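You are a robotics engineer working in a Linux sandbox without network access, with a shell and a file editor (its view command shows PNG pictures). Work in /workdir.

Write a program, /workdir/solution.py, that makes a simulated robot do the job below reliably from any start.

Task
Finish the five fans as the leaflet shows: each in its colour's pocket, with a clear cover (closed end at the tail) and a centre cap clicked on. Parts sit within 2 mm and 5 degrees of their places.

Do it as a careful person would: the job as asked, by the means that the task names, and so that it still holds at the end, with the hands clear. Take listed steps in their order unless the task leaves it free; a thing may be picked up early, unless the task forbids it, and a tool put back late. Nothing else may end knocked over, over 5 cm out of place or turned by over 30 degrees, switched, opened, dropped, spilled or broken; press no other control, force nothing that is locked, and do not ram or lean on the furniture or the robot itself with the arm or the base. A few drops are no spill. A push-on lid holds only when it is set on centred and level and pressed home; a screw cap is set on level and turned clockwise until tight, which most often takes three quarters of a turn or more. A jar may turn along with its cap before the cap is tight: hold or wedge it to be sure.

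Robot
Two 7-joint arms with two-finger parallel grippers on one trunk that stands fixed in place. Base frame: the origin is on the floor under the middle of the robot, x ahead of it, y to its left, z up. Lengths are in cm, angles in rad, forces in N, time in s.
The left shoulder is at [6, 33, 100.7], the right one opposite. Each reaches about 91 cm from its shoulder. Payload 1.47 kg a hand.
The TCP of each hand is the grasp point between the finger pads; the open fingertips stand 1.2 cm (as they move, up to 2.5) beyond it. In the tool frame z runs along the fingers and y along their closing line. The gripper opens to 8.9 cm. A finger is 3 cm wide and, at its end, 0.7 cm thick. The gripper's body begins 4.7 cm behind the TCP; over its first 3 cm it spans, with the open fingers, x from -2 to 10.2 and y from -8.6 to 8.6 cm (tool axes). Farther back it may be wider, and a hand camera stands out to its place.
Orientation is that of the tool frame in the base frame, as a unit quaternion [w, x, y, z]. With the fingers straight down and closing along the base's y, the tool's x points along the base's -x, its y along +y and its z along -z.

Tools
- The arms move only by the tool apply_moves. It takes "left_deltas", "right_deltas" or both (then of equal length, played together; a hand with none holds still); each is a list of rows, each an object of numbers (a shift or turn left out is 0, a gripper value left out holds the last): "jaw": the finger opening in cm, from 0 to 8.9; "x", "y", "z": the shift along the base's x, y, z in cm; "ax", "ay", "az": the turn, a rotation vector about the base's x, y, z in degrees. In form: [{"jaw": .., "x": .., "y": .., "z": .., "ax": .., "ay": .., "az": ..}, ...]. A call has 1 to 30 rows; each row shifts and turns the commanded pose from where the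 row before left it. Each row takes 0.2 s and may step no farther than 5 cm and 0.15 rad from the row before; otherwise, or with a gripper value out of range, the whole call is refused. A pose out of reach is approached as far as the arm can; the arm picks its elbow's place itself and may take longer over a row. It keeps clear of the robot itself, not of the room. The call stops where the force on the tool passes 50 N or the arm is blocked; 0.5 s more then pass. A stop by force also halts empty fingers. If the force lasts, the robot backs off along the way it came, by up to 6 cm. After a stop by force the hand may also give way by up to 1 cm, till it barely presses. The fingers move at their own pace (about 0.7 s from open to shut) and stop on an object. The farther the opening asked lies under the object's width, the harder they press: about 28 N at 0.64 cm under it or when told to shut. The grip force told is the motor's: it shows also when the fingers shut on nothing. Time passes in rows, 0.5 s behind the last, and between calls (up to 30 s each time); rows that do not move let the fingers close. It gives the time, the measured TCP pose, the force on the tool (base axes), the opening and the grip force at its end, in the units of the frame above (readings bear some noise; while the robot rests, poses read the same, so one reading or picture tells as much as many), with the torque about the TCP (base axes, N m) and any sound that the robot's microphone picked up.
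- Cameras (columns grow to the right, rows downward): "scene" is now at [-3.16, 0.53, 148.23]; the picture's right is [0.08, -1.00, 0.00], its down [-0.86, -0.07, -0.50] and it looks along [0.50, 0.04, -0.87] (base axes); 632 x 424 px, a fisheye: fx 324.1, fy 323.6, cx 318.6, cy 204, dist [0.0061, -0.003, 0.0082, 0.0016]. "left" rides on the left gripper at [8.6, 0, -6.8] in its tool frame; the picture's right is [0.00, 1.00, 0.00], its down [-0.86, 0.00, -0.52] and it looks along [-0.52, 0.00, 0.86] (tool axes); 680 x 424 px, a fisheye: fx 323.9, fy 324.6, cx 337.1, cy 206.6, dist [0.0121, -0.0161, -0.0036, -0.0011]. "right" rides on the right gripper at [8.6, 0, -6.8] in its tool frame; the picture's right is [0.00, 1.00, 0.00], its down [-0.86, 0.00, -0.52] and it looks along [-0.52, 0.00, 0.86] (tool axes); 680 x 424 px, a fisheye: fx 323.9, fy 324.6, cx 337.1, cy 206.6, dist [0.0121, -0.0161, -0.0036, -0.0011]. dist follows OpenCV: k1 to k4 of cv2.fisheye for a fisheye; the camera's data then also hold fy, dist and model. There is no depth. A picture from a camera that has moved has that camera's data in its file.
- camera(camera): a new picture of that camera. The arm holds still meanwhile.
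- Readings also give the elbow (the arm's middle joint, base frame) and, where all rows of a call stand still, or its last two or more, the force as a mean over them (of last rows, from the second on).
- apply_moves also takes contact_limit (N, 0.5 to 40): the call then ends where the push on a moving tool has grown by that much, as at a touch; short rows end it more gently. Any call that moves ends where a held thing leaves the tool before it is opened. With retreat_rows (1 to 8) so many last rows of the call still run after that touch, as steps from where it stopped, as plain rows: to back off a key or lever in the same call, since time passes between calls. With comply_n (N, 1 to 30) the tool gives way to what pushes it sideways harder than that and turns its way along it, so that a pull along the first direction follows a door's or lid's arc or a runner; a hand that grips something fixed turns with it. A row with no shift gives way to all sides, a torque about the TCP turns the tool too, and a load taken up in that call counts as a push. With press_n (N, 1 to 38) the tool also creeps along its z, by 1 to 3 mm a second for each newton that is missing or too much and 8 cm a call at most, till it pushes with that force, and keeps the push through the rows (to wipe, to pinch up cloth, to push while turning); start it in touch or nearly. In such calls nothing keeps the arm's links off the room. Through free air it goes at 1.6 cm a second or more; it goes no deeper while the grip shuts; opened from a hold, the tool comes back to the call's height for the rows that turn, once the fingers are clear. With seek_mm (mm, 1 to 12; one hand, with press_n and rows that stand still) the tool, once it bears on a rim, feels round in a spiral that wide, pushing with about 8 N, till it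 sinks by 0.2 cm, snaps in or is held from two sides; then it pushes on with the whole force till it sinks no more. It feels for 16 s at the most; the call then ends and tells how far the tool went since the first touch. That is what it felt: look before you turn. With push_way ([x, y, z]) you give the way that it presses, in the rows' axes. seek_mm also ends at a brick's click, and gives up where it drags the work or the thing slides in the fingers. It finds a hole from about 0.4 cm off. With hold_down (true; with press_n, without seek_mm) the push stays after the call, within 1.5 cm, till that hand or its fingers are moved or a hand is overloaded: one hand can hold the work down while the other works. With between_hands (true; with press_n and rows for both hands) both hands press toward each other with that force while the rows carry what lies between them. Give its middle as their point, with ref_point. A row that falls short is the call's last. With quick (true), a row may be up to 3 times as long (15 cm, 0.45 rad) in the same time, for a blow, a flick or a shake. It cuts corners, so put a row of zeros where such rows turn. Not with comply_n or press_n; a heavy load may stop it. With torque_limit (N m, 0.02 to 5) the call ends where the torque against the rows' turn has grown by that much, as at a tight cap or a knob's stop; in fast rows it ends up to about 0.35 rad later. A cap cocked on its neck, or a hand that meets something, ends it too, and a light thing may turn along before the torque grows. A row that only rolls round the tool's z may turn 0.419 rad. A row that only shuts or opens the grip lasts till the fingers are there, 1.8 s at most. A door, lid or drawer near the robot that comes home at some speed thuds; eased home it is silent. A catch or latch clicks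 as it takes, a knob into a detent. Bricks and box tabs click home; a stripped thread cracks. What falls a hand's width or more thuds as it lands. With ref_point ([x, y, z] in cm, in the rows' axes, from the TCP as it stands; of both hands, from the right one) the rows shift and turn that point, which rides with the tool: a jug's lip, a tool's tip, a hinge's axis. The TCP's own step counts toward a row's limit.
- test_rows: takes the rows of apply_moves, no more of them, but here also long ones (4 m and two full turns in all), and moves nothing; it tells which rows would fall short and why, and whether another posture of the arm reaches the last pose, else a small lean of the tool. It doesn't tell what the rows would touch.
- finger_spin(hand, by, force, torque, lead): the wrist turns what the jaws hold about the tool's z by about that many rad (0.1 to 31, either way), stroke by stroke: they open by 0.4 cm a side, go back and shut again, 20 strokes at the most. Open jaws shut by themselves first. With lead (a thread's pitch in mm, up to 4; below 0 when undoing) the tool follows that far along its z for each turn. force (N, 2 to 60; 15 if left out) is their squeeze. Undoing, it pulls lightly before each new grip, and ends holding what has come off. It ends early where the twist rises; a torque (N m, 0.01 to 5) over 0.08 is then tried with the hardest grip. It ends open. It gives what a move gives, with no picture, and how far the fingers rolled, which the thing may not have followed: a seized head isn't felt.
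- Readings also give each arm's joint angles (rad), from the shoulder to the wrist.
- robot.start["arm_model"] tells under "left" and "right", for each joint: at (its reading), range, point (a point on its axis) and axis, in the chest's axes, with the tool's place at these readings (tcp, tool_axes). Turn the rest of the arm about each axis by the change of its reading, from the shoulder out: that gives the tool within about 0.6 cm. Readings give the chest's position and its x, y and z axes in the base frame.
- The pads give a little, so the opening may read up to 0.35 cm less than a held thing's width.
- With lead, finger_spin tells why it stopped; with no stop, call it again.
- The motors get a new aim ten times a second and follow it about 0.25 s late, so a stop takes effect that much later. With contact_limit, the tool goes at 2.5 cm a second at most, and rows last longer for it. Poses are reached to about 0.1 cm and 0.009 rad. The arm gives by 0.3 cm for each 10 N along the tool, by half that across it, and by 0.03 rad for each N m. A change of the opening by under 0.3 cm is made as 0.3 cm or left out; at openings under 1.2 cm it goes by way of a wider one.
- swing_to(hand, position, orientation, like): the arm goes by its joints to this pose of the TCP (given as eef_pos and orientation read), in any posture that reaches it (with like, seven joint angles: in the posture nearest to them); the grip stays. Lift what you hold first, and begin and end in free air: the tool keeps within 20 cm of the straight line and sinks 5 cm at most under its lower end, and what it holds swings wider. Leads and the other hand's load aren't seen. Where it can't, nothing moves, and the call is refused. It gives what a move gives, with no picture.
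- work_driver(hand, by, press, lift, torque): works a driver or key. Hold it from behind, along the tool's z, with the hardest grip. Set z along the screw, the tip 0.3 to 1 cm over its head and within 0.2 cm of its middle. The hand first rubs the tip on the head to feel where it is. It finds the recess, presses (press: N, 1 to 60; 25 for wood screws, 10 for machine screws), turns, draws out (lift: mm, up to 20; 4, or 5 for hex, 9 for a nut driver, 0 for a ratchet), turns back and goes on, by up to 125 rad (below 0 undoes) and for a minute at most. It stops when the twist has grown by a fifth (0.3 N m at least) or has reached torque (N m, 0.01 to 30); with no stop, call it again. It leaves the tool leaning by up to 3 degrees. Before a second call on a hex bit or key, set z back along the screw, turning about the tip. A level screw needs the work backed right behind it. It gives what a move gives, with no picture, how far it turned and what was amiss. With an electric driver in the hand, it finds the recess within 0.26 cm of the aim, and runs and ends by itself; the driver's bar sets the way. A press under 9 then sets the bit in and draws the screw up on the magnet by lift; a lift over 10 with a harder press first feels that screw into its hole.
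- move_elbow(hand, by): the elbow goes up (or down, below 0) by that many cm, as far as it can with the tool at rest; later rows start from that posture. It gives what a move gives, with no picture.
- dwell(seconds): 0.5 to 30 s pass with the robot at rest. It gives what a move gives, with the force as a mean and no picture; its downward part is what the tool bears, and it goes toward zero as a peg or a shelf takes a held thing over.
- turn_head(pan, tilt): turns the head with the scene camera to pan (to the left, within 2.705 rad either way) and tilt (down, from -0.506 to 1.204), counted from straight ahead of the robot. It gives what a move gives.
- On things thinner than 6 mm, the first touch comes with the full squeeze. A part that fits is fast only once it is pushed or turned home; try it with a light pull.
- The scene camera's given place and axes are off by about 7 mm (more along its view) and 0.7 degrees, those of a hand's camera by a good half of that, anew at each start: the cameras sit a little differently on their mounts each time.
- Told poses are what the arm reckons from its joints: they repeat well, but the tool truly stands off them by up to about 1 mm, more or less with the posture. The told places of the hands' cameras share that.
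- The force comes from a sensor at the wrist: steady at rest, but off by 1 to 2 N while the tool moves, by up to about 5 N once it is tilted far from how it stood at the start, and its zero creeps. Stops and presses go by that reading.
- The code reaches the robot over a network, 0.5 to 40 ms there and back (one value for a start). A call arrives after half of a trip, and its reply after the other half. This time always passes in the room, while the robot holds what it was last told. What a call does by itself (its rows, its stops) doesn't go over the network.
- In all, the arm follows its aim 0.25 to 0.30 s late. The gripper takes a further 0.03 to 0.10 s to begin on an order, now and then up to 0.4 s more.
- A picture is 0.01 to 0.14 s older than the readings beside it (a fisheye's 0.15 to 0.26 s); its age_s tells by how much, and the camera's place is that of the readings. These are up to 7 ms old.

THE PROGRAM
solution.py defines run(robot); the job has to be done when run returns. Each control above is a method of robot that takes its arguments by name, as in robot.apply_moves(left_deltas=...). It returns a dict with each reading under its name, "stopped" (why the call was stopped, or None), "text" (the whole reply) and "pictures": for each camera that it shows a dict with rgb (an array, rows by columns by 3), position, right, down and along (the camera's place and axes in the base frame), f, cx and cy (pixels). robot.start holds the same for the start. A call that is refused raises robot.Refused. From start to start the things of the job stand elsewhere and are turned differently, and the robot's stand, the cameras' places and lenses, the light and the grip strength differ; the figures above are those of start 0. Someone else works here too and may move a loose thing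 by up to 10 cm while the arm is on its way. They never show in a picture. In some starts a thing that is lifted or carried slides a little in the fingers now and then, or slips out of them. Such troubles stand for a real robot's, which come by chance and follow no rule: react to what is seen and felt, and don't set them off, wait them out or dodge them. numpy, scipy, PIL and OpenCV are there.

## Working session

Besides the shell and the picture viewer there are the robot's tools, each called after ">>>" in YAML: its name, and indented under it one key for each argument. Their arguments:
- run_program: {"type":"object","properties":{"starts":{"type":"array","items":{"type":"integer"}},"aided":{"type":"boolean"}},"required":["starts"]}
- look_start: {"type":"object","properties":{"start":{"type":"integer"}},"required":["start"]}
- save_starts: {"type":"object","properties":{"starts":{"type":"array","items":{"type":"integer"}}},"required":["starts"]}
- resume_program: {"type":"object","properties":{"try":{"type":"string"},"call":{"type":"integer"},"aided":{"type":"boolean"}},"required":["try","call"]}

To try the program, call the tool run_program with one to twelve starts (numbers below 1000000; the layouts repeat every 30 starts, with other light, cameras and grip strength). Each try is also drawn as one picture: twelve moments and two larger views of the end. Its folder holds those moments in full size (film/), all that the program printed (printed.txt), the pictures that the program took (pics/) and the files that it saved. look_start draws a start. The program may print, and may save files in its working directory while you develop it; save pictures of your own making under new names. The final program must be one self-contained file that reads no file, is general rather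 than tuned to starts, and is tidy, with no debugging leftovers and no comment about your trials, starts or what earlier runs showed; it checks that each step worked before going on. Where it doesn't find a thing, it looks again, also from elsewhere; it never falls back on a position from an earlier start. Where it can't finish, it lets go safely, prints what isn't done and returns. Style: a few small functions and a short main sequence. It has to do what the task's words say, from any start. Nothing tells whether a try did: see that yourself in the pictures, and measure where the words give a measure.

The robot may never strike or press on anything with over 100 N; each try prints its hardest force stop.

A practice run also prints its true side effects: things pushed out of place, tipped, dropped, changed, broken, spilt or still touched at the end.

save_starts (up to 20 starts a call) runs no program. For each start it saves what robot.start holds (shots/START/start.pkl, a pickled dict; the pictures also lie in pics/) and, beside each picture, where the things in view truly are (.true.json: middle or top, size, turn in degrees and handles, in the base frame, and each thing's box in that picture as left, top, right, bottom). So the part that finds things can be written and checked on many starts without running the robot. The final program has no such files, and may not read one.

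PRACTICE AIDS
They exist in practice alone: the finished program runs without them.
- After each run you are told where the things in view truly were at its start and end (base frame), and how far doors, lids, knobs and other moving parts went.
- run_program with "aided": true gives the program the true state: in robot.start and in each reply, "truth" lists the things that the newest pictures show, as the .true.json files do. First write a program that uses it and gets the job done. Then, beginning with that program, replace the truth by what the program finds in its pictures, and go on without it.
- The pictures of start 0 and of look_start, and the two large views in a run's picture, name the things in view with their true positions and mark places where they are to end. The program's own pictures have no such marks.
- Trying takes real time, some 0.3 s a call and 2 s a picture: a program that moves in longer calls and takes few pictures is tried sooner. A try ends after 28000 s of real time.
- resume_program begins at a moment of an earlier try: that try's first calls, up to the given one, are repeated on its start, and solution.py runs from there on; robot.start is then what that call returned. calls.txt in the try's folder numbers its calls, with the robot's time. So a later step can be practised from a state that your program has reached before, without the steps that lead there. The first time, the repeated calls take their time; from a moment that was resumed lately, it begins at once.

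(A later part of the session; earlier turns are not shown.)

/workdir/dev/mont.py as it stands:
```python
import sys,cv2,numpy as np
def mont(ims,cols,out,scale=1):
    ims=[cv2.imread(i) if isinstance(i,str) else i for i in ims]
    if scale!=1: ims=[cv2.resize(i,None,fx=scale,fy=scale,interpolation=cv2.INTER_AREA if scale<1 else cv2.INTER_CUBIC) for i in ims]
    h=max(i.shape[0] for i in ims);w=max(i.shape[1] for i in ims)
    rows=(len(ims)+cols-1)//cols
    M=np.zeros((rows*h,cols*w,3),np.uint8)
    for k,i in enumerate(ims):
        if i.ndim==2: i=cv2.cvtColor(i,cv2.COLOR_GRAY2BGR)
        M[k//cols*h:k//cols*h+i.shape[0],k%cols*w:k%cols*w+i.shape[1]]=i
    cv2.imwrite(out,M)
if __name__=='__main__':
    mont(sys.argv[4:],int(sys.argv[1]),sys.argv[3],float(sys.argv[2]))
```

```bash
cd /workdir; cat > dev/base.py <<'E'
import numpy as np, cv2, pickle, json
from scipy.spatial.transform import Rotation as Rot
def qmat(q): return Rot.from_quat([q[1],q[2],q[3],q[0]]).as_matrix()
def matq(R):
    q=Rot.from_matrix(R).as_quat(); return [float(q[3]),float(q[0]),float(q[1]),float(q[2])]
def Rz(d): return Rot.from_euler('z',d,degrees=True).as_matrix()
def Ry(d): return Rot.from_euler('y',d,degrees=True).as_matrix()
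def Rx(d): return Rot.from_euler('x',d,degrees=True).as_matrix()
NEAR=np.diag([-1.,1,-1]); FAR=np.diag([1.,-1,-1])
class Bot:
    def __init__(s,robot):
        s.r=robot; s.last=robot.start; s.log=[]
    def pose(s,h): return np.array(s.last[h+'_eef_pos']),qmat(s.last[h+'_orientation'])
    def upd(s,r):
        s.last={**s.last,**r}; return r
    def rows(s,h,rows,**kw):
        for i in range(0,len(rows),30):
            r=s.upd(s.r.apply_moves(**{h+'_deltas':rows[i:i+30]},**kw))
            if r['stopped']: print('STOP',r['stopped']); break
        return r
    def move(s,h,p,R=None,jaw=None,step=4.0,**kw):
        p0,R0=s.pose(h)
        if R is None: R=R0
        d=np.array(p)-p0; w=Rot.from_matrix(R@R0.T).as_rotvec()
        n=int(max(1,np.ceil(np.linalg.norm(d)/step),np.ceil(np.linalg.norm(w)/0.14)))
        row=dict(zip(('x','y','z','ax','ay','az'),map(float,np.r_[d,np.degrees(w)]/n)))
        if jaw is not None: row['jaw']=jaw
        return s.rows(h,[row]*n,**kw)
    def swing(s,h,p,R,like=None):
        kw={} if like is None else {'like':list(map(float,like))}
        return s.upd(s.r.swing_to(hand=h,position=list(map(float,p)),orientation=matq(R),**kw))
    def pic(s,c,name=None):
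        r=s.upd(s.r.camera(camera=c)); p=r['pictures'][c]
        s.log.append((name,c,p,{k:v for k,v in s.last.items() if k not in('pictures','arm_model')}))
        return p
    def save(s,n='log.pkl'): pickle.dump(s.log,open(n,'wb'))
E
cat dev/base.py > solution.py; cat >> solution.py <<'E'
def run(robot):
    b=Bot(robot)
    r=b.move('left',[50,8,100],Ry(-35)@NEAR); print(r['text']); print(r.keys(), r['pictures'].keys())
    b.pic('left','leaf')
    for p in ([64,14,97],[64,3,97],[64,-6,97],[62,14,90],[62,3,90],[62,-6,90]):
        r=b.move('left',p,Ry(-30)@NEAR); print(r['left_eef_pos'],r['left_joint angles'])
        b.pic('left','leaf')
    b.move('left',[50,25,100],NEAR)
    b.move('left',[53,33,88],NEAR); b.pic('left','fan')
    b.move('left',[53,38,85],NEAR); b.pic('left','fan')
    b.move('left',[50,38,95],NEAR)
    r=b.swing('right',[52,-23,95],FAR); print(r['text'])
    b.pic('right','cover')
    b.move('right',[52,-23,80],FAR); b.pic('right','cover')
    b.move('right',[35,-29.6,80],FAR); b.pic('right','cap')
    b.move('right',[55,-5,90],FAR); b.pic('right','jig')
    b.move('right',[55,-5,81],FAR); b.pic('right','jig')
    b.pic('scene')
    b.save()
E
```

```text
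(no output)
```

>>> run_program:
  starts: [0]
  aided: true

```text
start 0: the program ran to its end; ended at 31 s after 31 calls; force stops 0; side effects: none; picture: runs/004_start0/film.png
truly, at the start (base frame, cm): unfinished fan middle [72.3, 42.5, 77.4], turned 78.0 degrees; unfinished fan middle [51.7, 32.7, 77.4], turned -90.0 degrees; unfinished fan middle [74.1, 33.6, 77.4], turned -90.0 degrees; unfinished fan middle [52.1, 43.6, 77.4], turned -81.0 degrees; unfinished fan middle [65.2, 54.7, 77.4], turned -79.0 degrees; handle cover middle [49.3, -23.1, 75.0], turned 3.0 degrees; centre cap middle [34.9, -29.6, 74.4], turned 51.0 degrees; handle cover middle [55.3, -23.1, 75.0], turned -2.0 degrees; centre cap middle [49.0, -41.1, 74.4], turned -68.0 degrees; handle cover middle [61.3, -23.1, 75.0], turned 1.0 degrees; centre cap middle [58.5, -40.3, 74.4], turned -146.0 degrees; handle cover middle [67.3, -23.1, 75.0], turned -4.0 degrees; centre cap middle [68.6, -38.3, 74.4], turned 66.0 degrees; handle cover middle [74.0, -24.2, 75.0], turned 169.0 degrees; centre cap middle [89.1, -30.0, 74.4], turned -25.0 degrees
truly, at the end (base frame, cm): unfinished fan middle [72.3, 42.5, 77.4], turned 78.0 degrees; unfinished fan middle [51.7, 32.7, 77.4], turned -90.0 degrees; unfinished fan middle [74.1, 33.6, 77.4], turned -90.0 degrees; unfinished fan middle [52.1, 43.6, 77.4], turned -81.0 degrees; unfinished fan middle [65.2, 54.7, 77.4], turned -79.0 degrees; handle cover middle [49.3, -23.1, 75.0], turned 3.0 degrees; centre cap middle [34.9, -29.6, 74.4], turned 51.0 degrees; handle cover middle [55.3, -23.1, 75.0], turned -2.0 degrees; centre cap middle [49.0, -41.1, 74.4], turned -68.0 degrees; handle cover middle [61.3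, -23.1, 75.0], turned 1.0 degrees; centre cap middle [58.5, -40.3, 74.4], turned -146.0 degrees; handle cover middle [67.3, -23.1, 75.0], turned -4.0 degrees; handle cover middle [74.0, -24.2, 75.0], turned 169.0 degrees; centre cap middle [89.1, -30.0, 74.4], turned -25.0 degrees; flat parts tray middle [61.3, -25.2, 74.4], turned -90.0 degrees; fan finishing leaflet middle [86.2, 6.6, 87.3], turned -90.0 degrees
time: 1.6
left_eef_pos: [49.99, 8.05, 100.0]
left_orientation: [0.3, -0.001, 0.954, -0.001]
left_force: [-0.2, -0.6, -0.3]
left_wrist_torque: [0.07, 0.02, -0.01]
left_width: 8.87
left_finger_force: 0.1
left_joint angles: [0.616, -0.19, -0.019, 2.34, -0.653, 0.564, -2.059]
left_elbow: [5.69, 33.32, 130.49]
right_eef_pos: [35.5, -60.14, 107.98]
right_orientation: [0.0, 0.0, 1.0, -0.001]
right_force: [0.1, 0.0, -0.1]
right_wrist_torque: [-0.01, 0.01, 0.0]
right_width: 8.87
right_finger_force: 0.0
right_joint angles: [-0.913, -0.267, 0.145, 1.991, 0.038, 1.414, 2.363]
right_elbow: [4.91, -30.4, 130.3]
left joints allow a turn about the tool's z of: [1.047, -6.283]
chest position: [-0.02, -0.01, 100.71]
chest axes: [[1.0, 0.0, 0.0], [0.0, 1.0, 0.0], [0.0, 0.0, 1.0]]
head pan, tilt: [0.075, 1.049]
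dict_keys(['stopped', 'text', 'time', 'left_eef_pos', 'left_orientation', 'left_force', 'left_wrist_torque', 'left_width', 'left_finger_force', 'left_joint angles', 'left_elbow', 'right_eef_pos', 'right_orientation', 'right_force', 'right_wrist_torque', 'right_width', 'right_finger_force', 'right_joint angles', 'right_elbow', "left joints allow a turn about the tool's z of", 'chest position', 'chest axes', 'head pan, tilt', 'truth', 'pictures']) dict_keys([])
[64.1, 13.87, 96.97] [0.482, 0.183, -0.14, 2.0, -0.319, 0.483, -2.545]
[63.88, 3.04, 97.03] [0.611, 0.328, -0.089, 1.784, -0.412, 0.611, -2.32]
[64.05, -5.97, 97.01] [0.737, 0.508, -0.094, 1.51, -0.4, 0.74, -2.229]
[62.0, 13.98, 90.02] [0.483, 0.239, -0.152, 2.14, -0.471, 0.304, -2.381]
[62.04, 2.92, 89.88] [0.677, 0.382, -0.161, 1.918, -0.492, 0.438, -2.196]
[62.0, -5.83, 90.04] [0.764, 0.534, -0.115, 1.665, -0.487, 0.583, -2.105]
time: 24.2
left_eef_pos: [50.02, 38.06, 94.94]
left_orientation: [0.001, 0.001, 1.0, -0.001]
left_force: [0.1, 0.0, -0.2]
left_wrist_torque: [0.01, 0.01, 0.01]
left_width: 8.87
left_finger_force: 0.0
left_joint angles: [1.529, -0.798, -1.347, 2.11, -0.798, 1.344, -2.646]
left_elbow: [10.31, 53.41, 122.01]
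right_eef_pos: [52.05, -22.98, 94.95]
right_orientation: [0.002, 1.0, 0.0, -0.002]
right_force: [0.2, 0.0, 0.0]
right_wrist_torque: [0.0, 0.01, 0.01]
right_width: 8.87
right_finger_force: 0.2
right_joint angles: [-0.073, 0.026, 0.291, 2.061, -0.012, 1.058, 0.223]
right_elbow: [11.9, -31.91, 129.9]
chest position: [-0.01, -0.01, 100.71]
chest axes: [[1.0, 0.0001, 0.0], [-0.0001, 1.0, 0.0], [0.0, 0.0, 1.0]]
head pan, tilt: [0.075, 1.049]
```

```bash
cd /workdir; ls runs/004_start0 runs/004_start0/pics; cat runs/004_start0/calls.txt; python3 dev/mont.py 2 1.4 v/a.png $(ls runs/004_start0/pics/*left.png | sed -n 2,5p)
```

```text
runs/004_start0:
calls.txt
film
film.png
log.pkl
pics
printed.txt
solution.py

runs/004_start0/pics:
000_left.json
000_left.png
000_right.json
000_right.png
000_scene.json
000_scene.png
002_left.json
002_left.png
004_left.json
004_left.png
006_left.json
006_left.png
009_left.json
009_left.png
011_left.json
011_left.png
013_left.json
013_left.png
016_left.json
016_left.png
020_left.json
020_left.png
022_left.json
022_left.png
026_right.json
026_right.png
028_right.json
028_right.png
030_right.json
030_right.png
033_right.json
033_right.png
035_right.json
035_right.png
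036_scene.json
036_scene.png
1 1.6 s apply_moves
2 1.6 s camera
3 3.0 s apply_moves
4 3.1 s camera
5 4.4 s apply_moves
6 4.4 s camera
7 5.9 s apply_moves
8 5.9 s camera
9 8.5 s apply_moves
10 8.5 s camera
11 9.8 s apply_moves
12 9.9 s camera
13 11.8 s apply_moves
14 11.9 s camera
15 15.0 s apply_moves
16 18.7 s apply_moves
17 18.7 s camera
18 19.9 s apply_moves
19 19.9 s camera
20 21.1 s apply_moves
21 24.2 s swing_to
22 24.2 s camera
23 25.6 s apply_moves
24 25.7 s camera
25 27.2 s apply_moves
26 27.3 s camera
27 29.7 s apply_moves
28 29.7 s camera
29 30.9 s apply_moves
30 30.9 s camera
31 31.0 s camera
```

View /workdir/v/a.png

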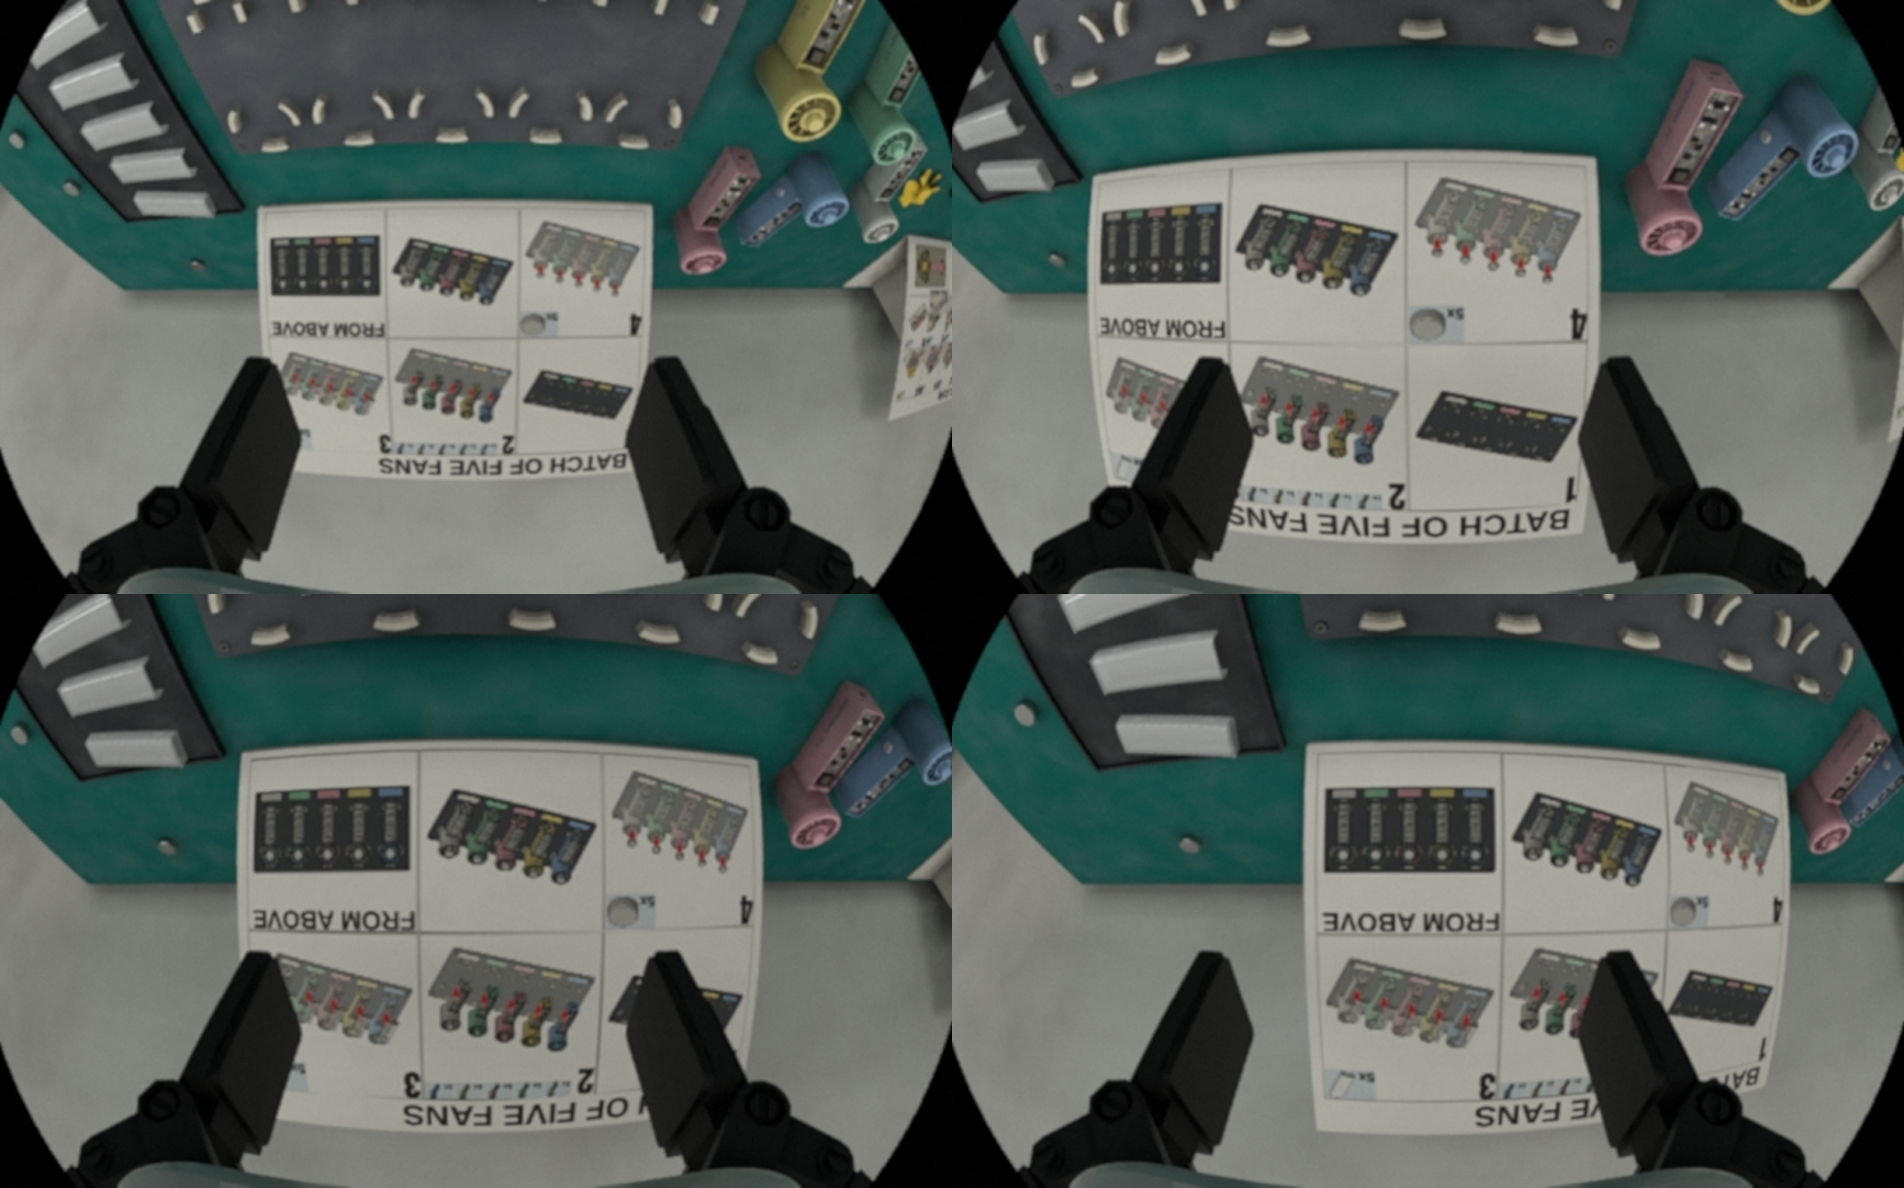

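```bash
cd /workdir; P=runs/004_start0/pics; python3 dev/mont.py 2 1.4 v/a.png $P/020_left.png $P/022_left.png $P/026_right.png $P/028_right.png;  python3 dev/mont.py 2 1.4 v/b.png $P/030_right.png $P/033_right.png $P/035_right.png $P/036_scene.png
```

```text
(no output)
```

View /workdir/v/a.png

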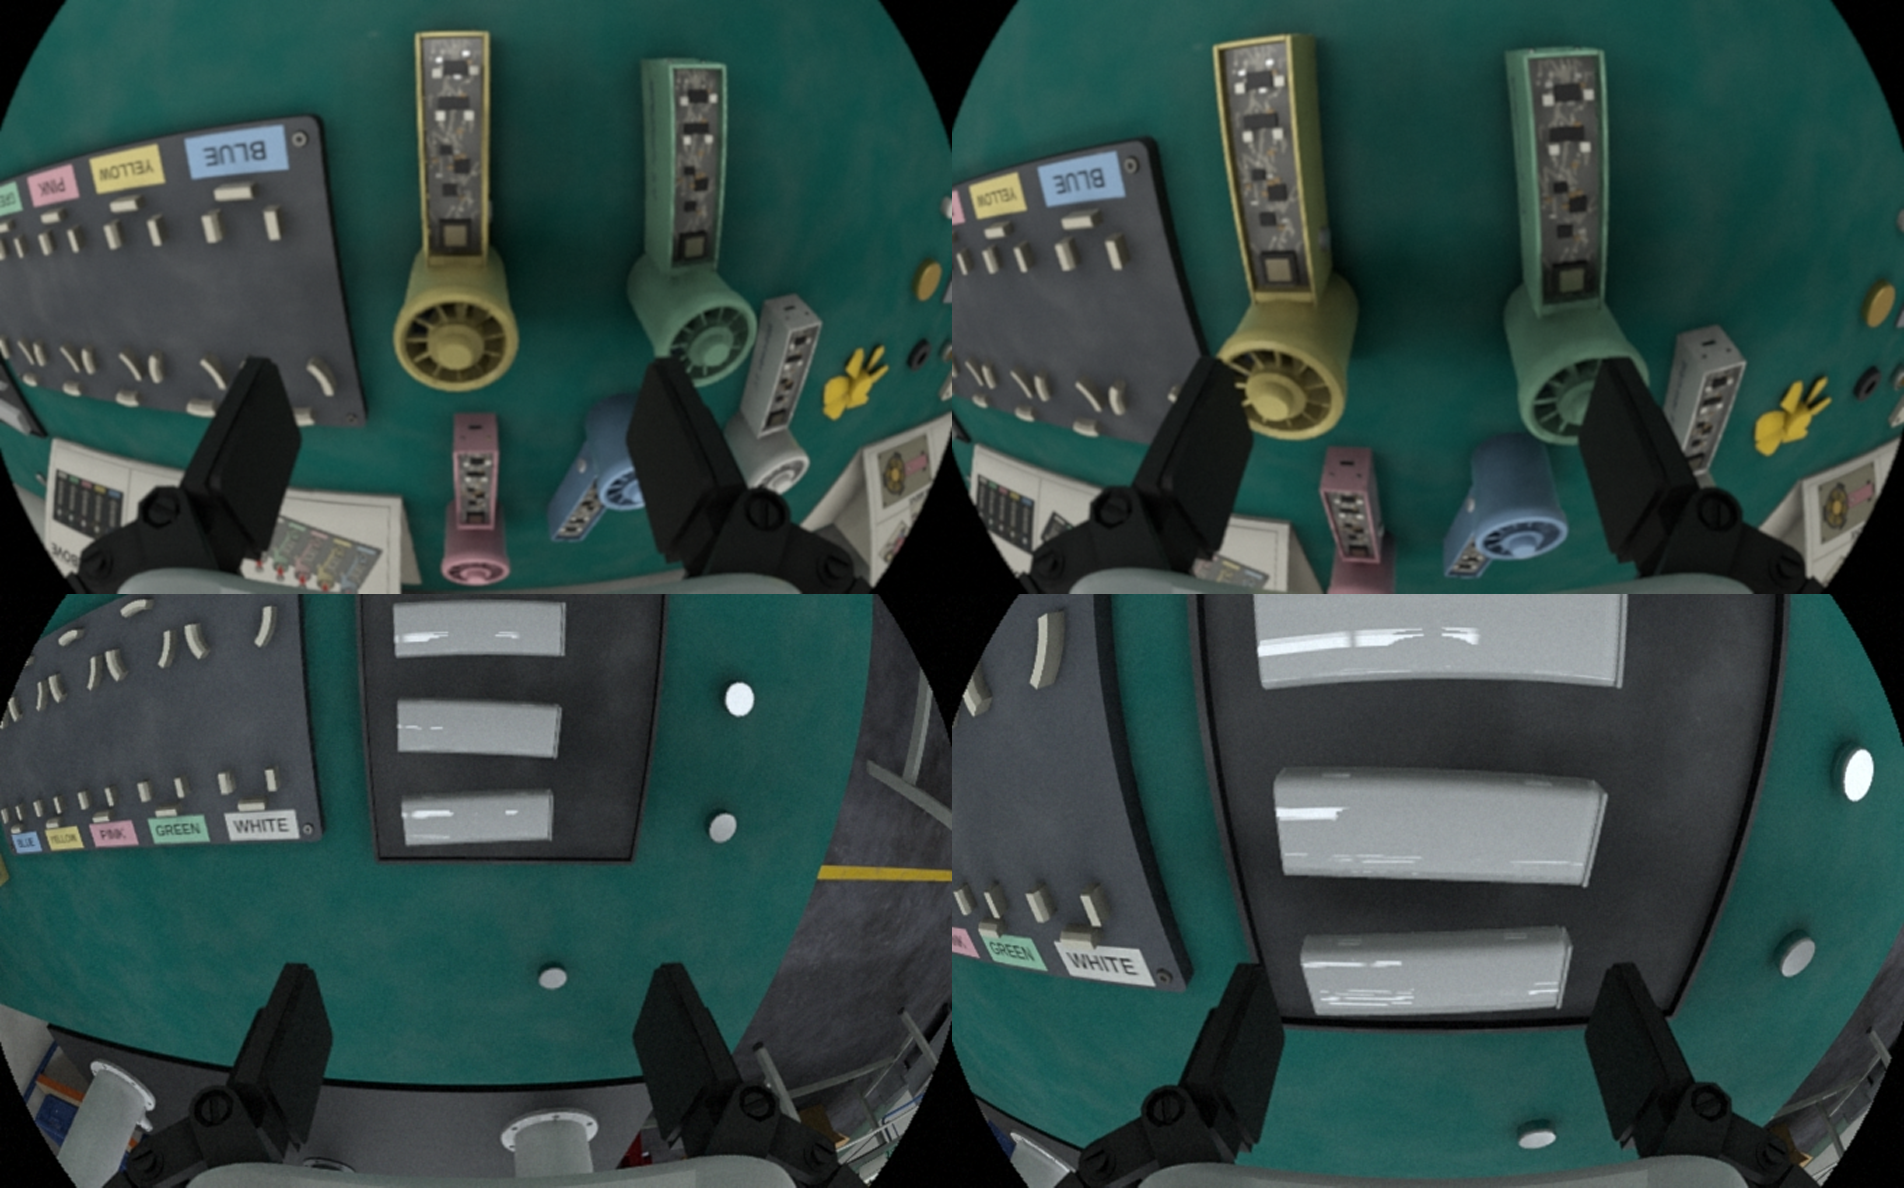

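View /workdir/v/b.png

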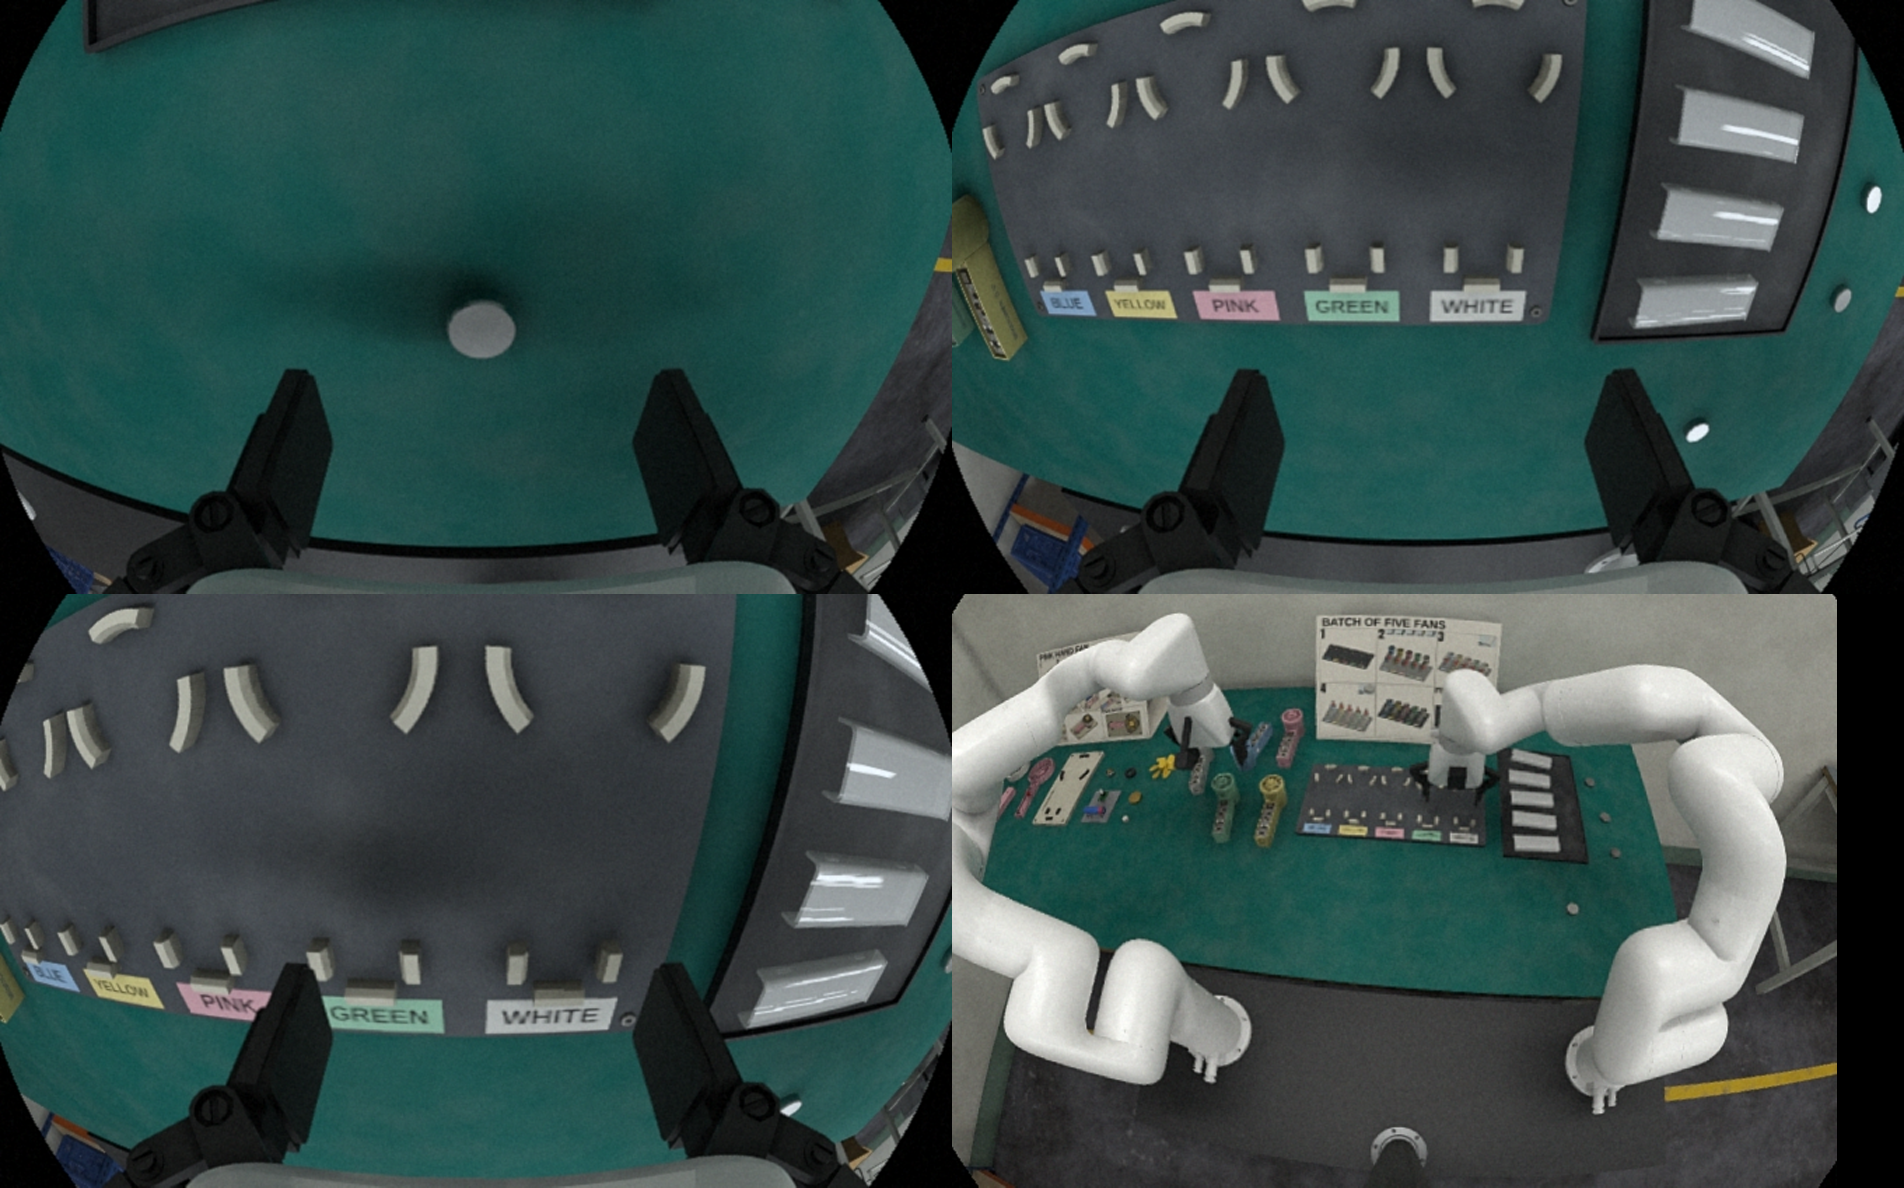

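```bash
cd /workdir; cat >> dev/base.py <<'E'
CAMP=np.array([8.6,0,-6.8]); CAMA=np.array([-0.5175,0,0.8557])
def lean(yaw,tilt,roll=0): return Rz(yaw)@Rx(roll)@Ry(-tilt)@FAR
def viewpose(target,dist,yaw,tilt,roll=0):
    R=lean(yaw,tilt,roll); cam=np.array(target)-dist*(R@CAMA)
    return cam-R@CAMP,R
E
cat dev/base.py > solution.py; cat >> solution.py <<'E'
def run(robot):
    b=Bot(robot)
    def view(h,name,t,d,yaw,tilt,roll=0):
        p,R=viewpose(t,d,yaw,tilt,roll)
        r=b.move(h,p,R); b.rows(h,[{}]); print(name,np.round(p,1),r[h+'_eef_pos'],r[h+'_joint angles'],r[h+'_elbow'])
        b.pic(h,name)
    b.swing('left',[48,30,100],lean(0,31),like=[0,0,0,1.9,0,0.6,0])
    for a in [(30,0,31),(22,0,31),(22,-50,31),(22,30,31),(22,-30,0),(22,-30,55),(16,-20,31,20),(16,-20,31,-20)]:
        view('left','jig',[58,12,74.8],*a)
    view('left','jig',[58,6,74.8],32,-20,31)
    view('left','jig',[58,20,74.8],13,0,31)
    view('left','jig',[63,20,74.8],13,0,31)
    view('left','jig',[52,20,74.8],13,0,31)
    b.move('left',[48,30,95])
    for a in [(20,0,31),(16,0,31),(18,0,60),(18,0,31,30),(18,0,31,-30),(20,-60,5),(18,-80,60),(20,70,5)]:
        view('left','fan',[52,32.7,78],*a)
    view('left','fan',[56.4,32.7,80],13,0,31)
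    view('left','fan',[46,32.7,77],12,0,70)
    b.move('left',[42,35,100],lean(0,31))
    b.swing('right',[45,-30,95],lean(0,31),like=[0,0,0,1.9,0,0.6,0])
    for a in [(30,20,31),(22,0,31),(22,60,31),(22,30,0),(22,30,55)]:
        view('right','jig',[58,-3,74.8],*a)
    for a in [(25,0,31),(15,0,31),(14,0,31,35),(14,0,31,-35),(15,85,31),(14,85,65),(14,0,31),(14,-85,31),(14,-85,65),(15,0,31),(14,0,70)]:
        view('right','cover',[49.3,-23.1,75],*a)
    for a in [(20,0,31),(13,0,31),(13,0,0),(14,0,31,30)]:
        view('right','cap',[49,-41.1,74.5],*a)
    # fingers
    b.move('right',[42,-10,80],lean(0,0))
    for jaw in (8.9,5.2,3.2,2.2,0):
        b.rows('right',[{'jaw':jaw}]); b.pic('right','fing%g'%jaw)
        b.move('right',[42,-10,77.2])
        r=b.rows('right',[{'z':-0.1}]*25,contact_limit=3); print('touch',jaw,r['right_width'],r['right_eef_pos'],r['right_force'],r['stopped'])
        r=b.upd(robot.dwell(seconds=0.5)); print(r['right_eef_pos'],r['right_force'])
        b.move('right',[42,-10,80])
    b.move('right',[42,-10,80],lean(0,30))
    for jaw in (5.2,3.2,2.2,0):
        b.rows('right',[{'jaw':jaw}]); b.pic('right','fing%g'%jaw)
        b.move('right',[42,-10,77.5])
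        r=b.rows('right',[{'z':-0.1}]*25,contact_limit=3); print('touch',jaw,r['right_width'],r['right_eef_pos'],r['right_force'],r['stopped'])
        r=b.upd(robot.dwell(seconds=0.5)); print(r['right_eef_pos'],r['right_force'])
        b.move('right',[42,-10,80])
    print(r['text'])
    print(robot.test_rows(right_deltas=[{'x':30},{'x':30}]))
    b.save()
E
```

```text
(no output)
```

>>> run_program:
  starts: [0]
  aided: true

```text
start 0: the program ran to its end; ended at 186 s after 187 calls; force stops 0; side effects: none; picture: runs/005_start0/film.png
truly, at the start (base frame, cm): unfinished fan middle [72.3, 42.5, 77.4], turned 78.0 degrees; unfinished fan middle [51.7, 32.7, 77.4], turned -90.0 degrees; unfinished fan middle [74.1, 33.6, 77.4], turned -90.0 degrees; unfinished fan middle [52.1, 43.6, 77.4], turned -81.0 degrees; unfinished fan middle [65.2, 54.7, 77.4], turned -79.0 degrees; handle cover middle [49.3, -23.1, 75.0], turned 3.0 degrees; centre cap middle [34.9, -29.6, 74.4], turned 51.0 degrees; handle cover middle [55.3, -23.1, 75.0], turned -2.0 degrees; centre cap middle [49.0, -41.1, 74.4], turned -68.0 degrees; handle cover middle [61.3, -23.1, 75.0], turned 1.0 degrees; centre cap middle [58.5, -40.3, 74.4], turned -146.0 degrees; handle cover middle [67.3, -23.1, 75.0], turned -4.0 degrees; centre cap middle [68.6, -38.3, 74.4], turned 66.0 degrees; handle cover middle [74.0, -24.2, 75.0], turned 169.0 degrees; centre cap middle [89.1, -30.0, 74.4], turned -25.0 degrees
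truly, at the end (base frame, cm): unfinished fan middle [72.3, 42.5, 77.4], turned 78.0 degrees; unfinished fan middle [51.7, 32.7, 77.4], turned -90.0 degrees; unfinished fan middle [74.1, 33.6, 77.4], turned -90.0 degrees; unfinished fan middle [52.1, 43.6, 77.4], turned -81.0 degrees; unfinished fan middle [65.2, 54.7, 77.4], turned -79.0 degrees; handle cover middle [49.3, -23.1, 75.0], turned 3.0 degrees; centre cap middle [34.9, -29.6, 74.4], turned 51.0 degrees; handle cover middle [55.4, -23.0, 75.0], turned -4.0 degrees; centre cap middle [49.0, -41.1, 74.4], turned -68.0 degrees; handle cover middle [61.3, -23.1, 75.0], turned 1.0 degrees; centre cap middle [58.5, -40.3, 74.4], turned -146.0 degrees; handle cover middle [67.3, -23.1, 75.0], turned -4.0 degrees; centre cap middle [68.6, -38.3, 74.4], turned 66.0 degrees; handle cover middle [74.0, -24.2, 75.0], turned 169.0 degrees; centre cap middle [89.1, -30.0, 74.4], turned -25.0 degrees; flat parts tray middle [61.3, -25.2, 74.4], turned -90.0 degrees
: row 1, 2 (row 1: joint 7 at its end (1 is at the shoulder); short by 1.3 cm and 0.0 rad; no clear posture reaches the last pose from here)', 'right hand would fall short': 'row 1, 2 (row 1: joint 7 at its end (1 is at the shoulder); short by 1.3 cm and 0.0 rad; no clear posture reaches the last pose from here)', 'truth': [{'name': 'unfinished fan', 'centre': [72.3, 42.5, 77.4], 'size': [5.2, 14.6, 6.8], 'yaw': 78.0, 'tilt': 0, 'foot_top_z': [74.0, 80.8]}, {'name': 'unfinished fan', 'centre': [51.7, 32.7, 77.4], 'size': [5.2, 14.6, 6.8], 'yaw': -90.0, 'tilt': 0, 'foot_top_z': [74.0, 80.8]}, {'name': 'unfinished fan', 'centre': [74.1, 33.6, 77.4], 'size': [5.2, 14.6, 6.8], 'yaw': -90.0, 'tilt': 0, 'foot_top_z': [74.0, 80.8]}, {'name': 'unfinished fan', 'centre':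 [52.1, 43.6, 77.4], 'size': [5.2, 14.6, 6.8], 'yaw': -81.0, 'tilt': 0, 'foot_top_z': [74.0, 80.8]}, {'name': 'unfinished fan', 'centre': [65.2, 54.7, 77.4], 'size': [5.2, 14.6, 6.8], 'yaw': -79.0, 'tilt': 0, 'foot_top_z': [74.0, 80.8]}, {'name': 'handle cover', 'centre': [49.3, -23.1, 75.0], 'size': [3.2, 9.6, 1.2], 'yaw': 3.0, 'tilt': 0, 'foot_top_z': [74.4, 75.6]}, {'name': 'centre cap', 'centre': [34.9, -29.6, 74.4], 'size': [2.4, 2.4, 0.9], 'yaw': 51.0, 'tilt': 0, 'foot_top_z': [74.0, 74.9]}, {'name': 'handle cover', 'centre': [55.4, -23.0, 75.0], 'size': [3.2, 9.6, 1.2], 'yaw': -4.0, 'tilt': 0, 'foot_top_z': [74.4, 75.6]}, {'name': 'centre cap', 'centre': [49.0, -41.1, 74.4], 'size': [2.4, 2.4, 0.9], 'yaw': -68.0, 'tilt': 0, 'foot_top_z': [74.0, 74.9]}, {'name': 'handle cover', 'centre': [61.3, -23.1, 75.0], 'size': [3.2, 9.6, 1.2], 'yaw': 1.0, 'tilt': 0, 'foot_top_z': [74.4, 75.6]}, {'name': 'centre cap', 'centre': [58.5, -40.3, 74.4], 'size': [2.4, 2.4, 0.9], 'yaw': -146.0, 'tilt': 0, 'foot_top_z': [74.0, 74.9]}, {'name': 'handle cover', 'centre': [67.3, -23.1, 75.0], 'size': [3.2, 9.6, 1.2], 'yaw': -4.0, 'tilt': 0, 'foot_top_z': [74.4, 75.6]}, {'name': 'centre cap', 'centre': [68.6, -38.3, 74.4], 'size': [2.4, 2.4, 0.9], 'yaw': 66.0, 'tilt': 0, 'foot_top_z': [74.0, 74.9]}, {'name': 'handle cover', 'centre': [74.0, -24.2, 75.0], 'size': [3.2, 9.6, 1.2], 'yaw': 169.0, 'tilt': 0, 'foot_top_z': [74.4, 75.6]}, {'name': 'centre cap', 'centre': [89.1, -30.0, 74.4], 'size': [2.4, 2.4, 0.9], 'yaw': -25.0, 'tilt': 0, 'foot_top_z': [74.0, 74.9]}, {'name': 'flat parts tray', 'centre': [61.3, -25.2, 74.4], 'size': [18.4, 31.0, 0.9], 'yaw': -90.0, 'tilt': 0, 'foot_top_z': [74.0, 74.9]}], 'pictures': {}}
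```

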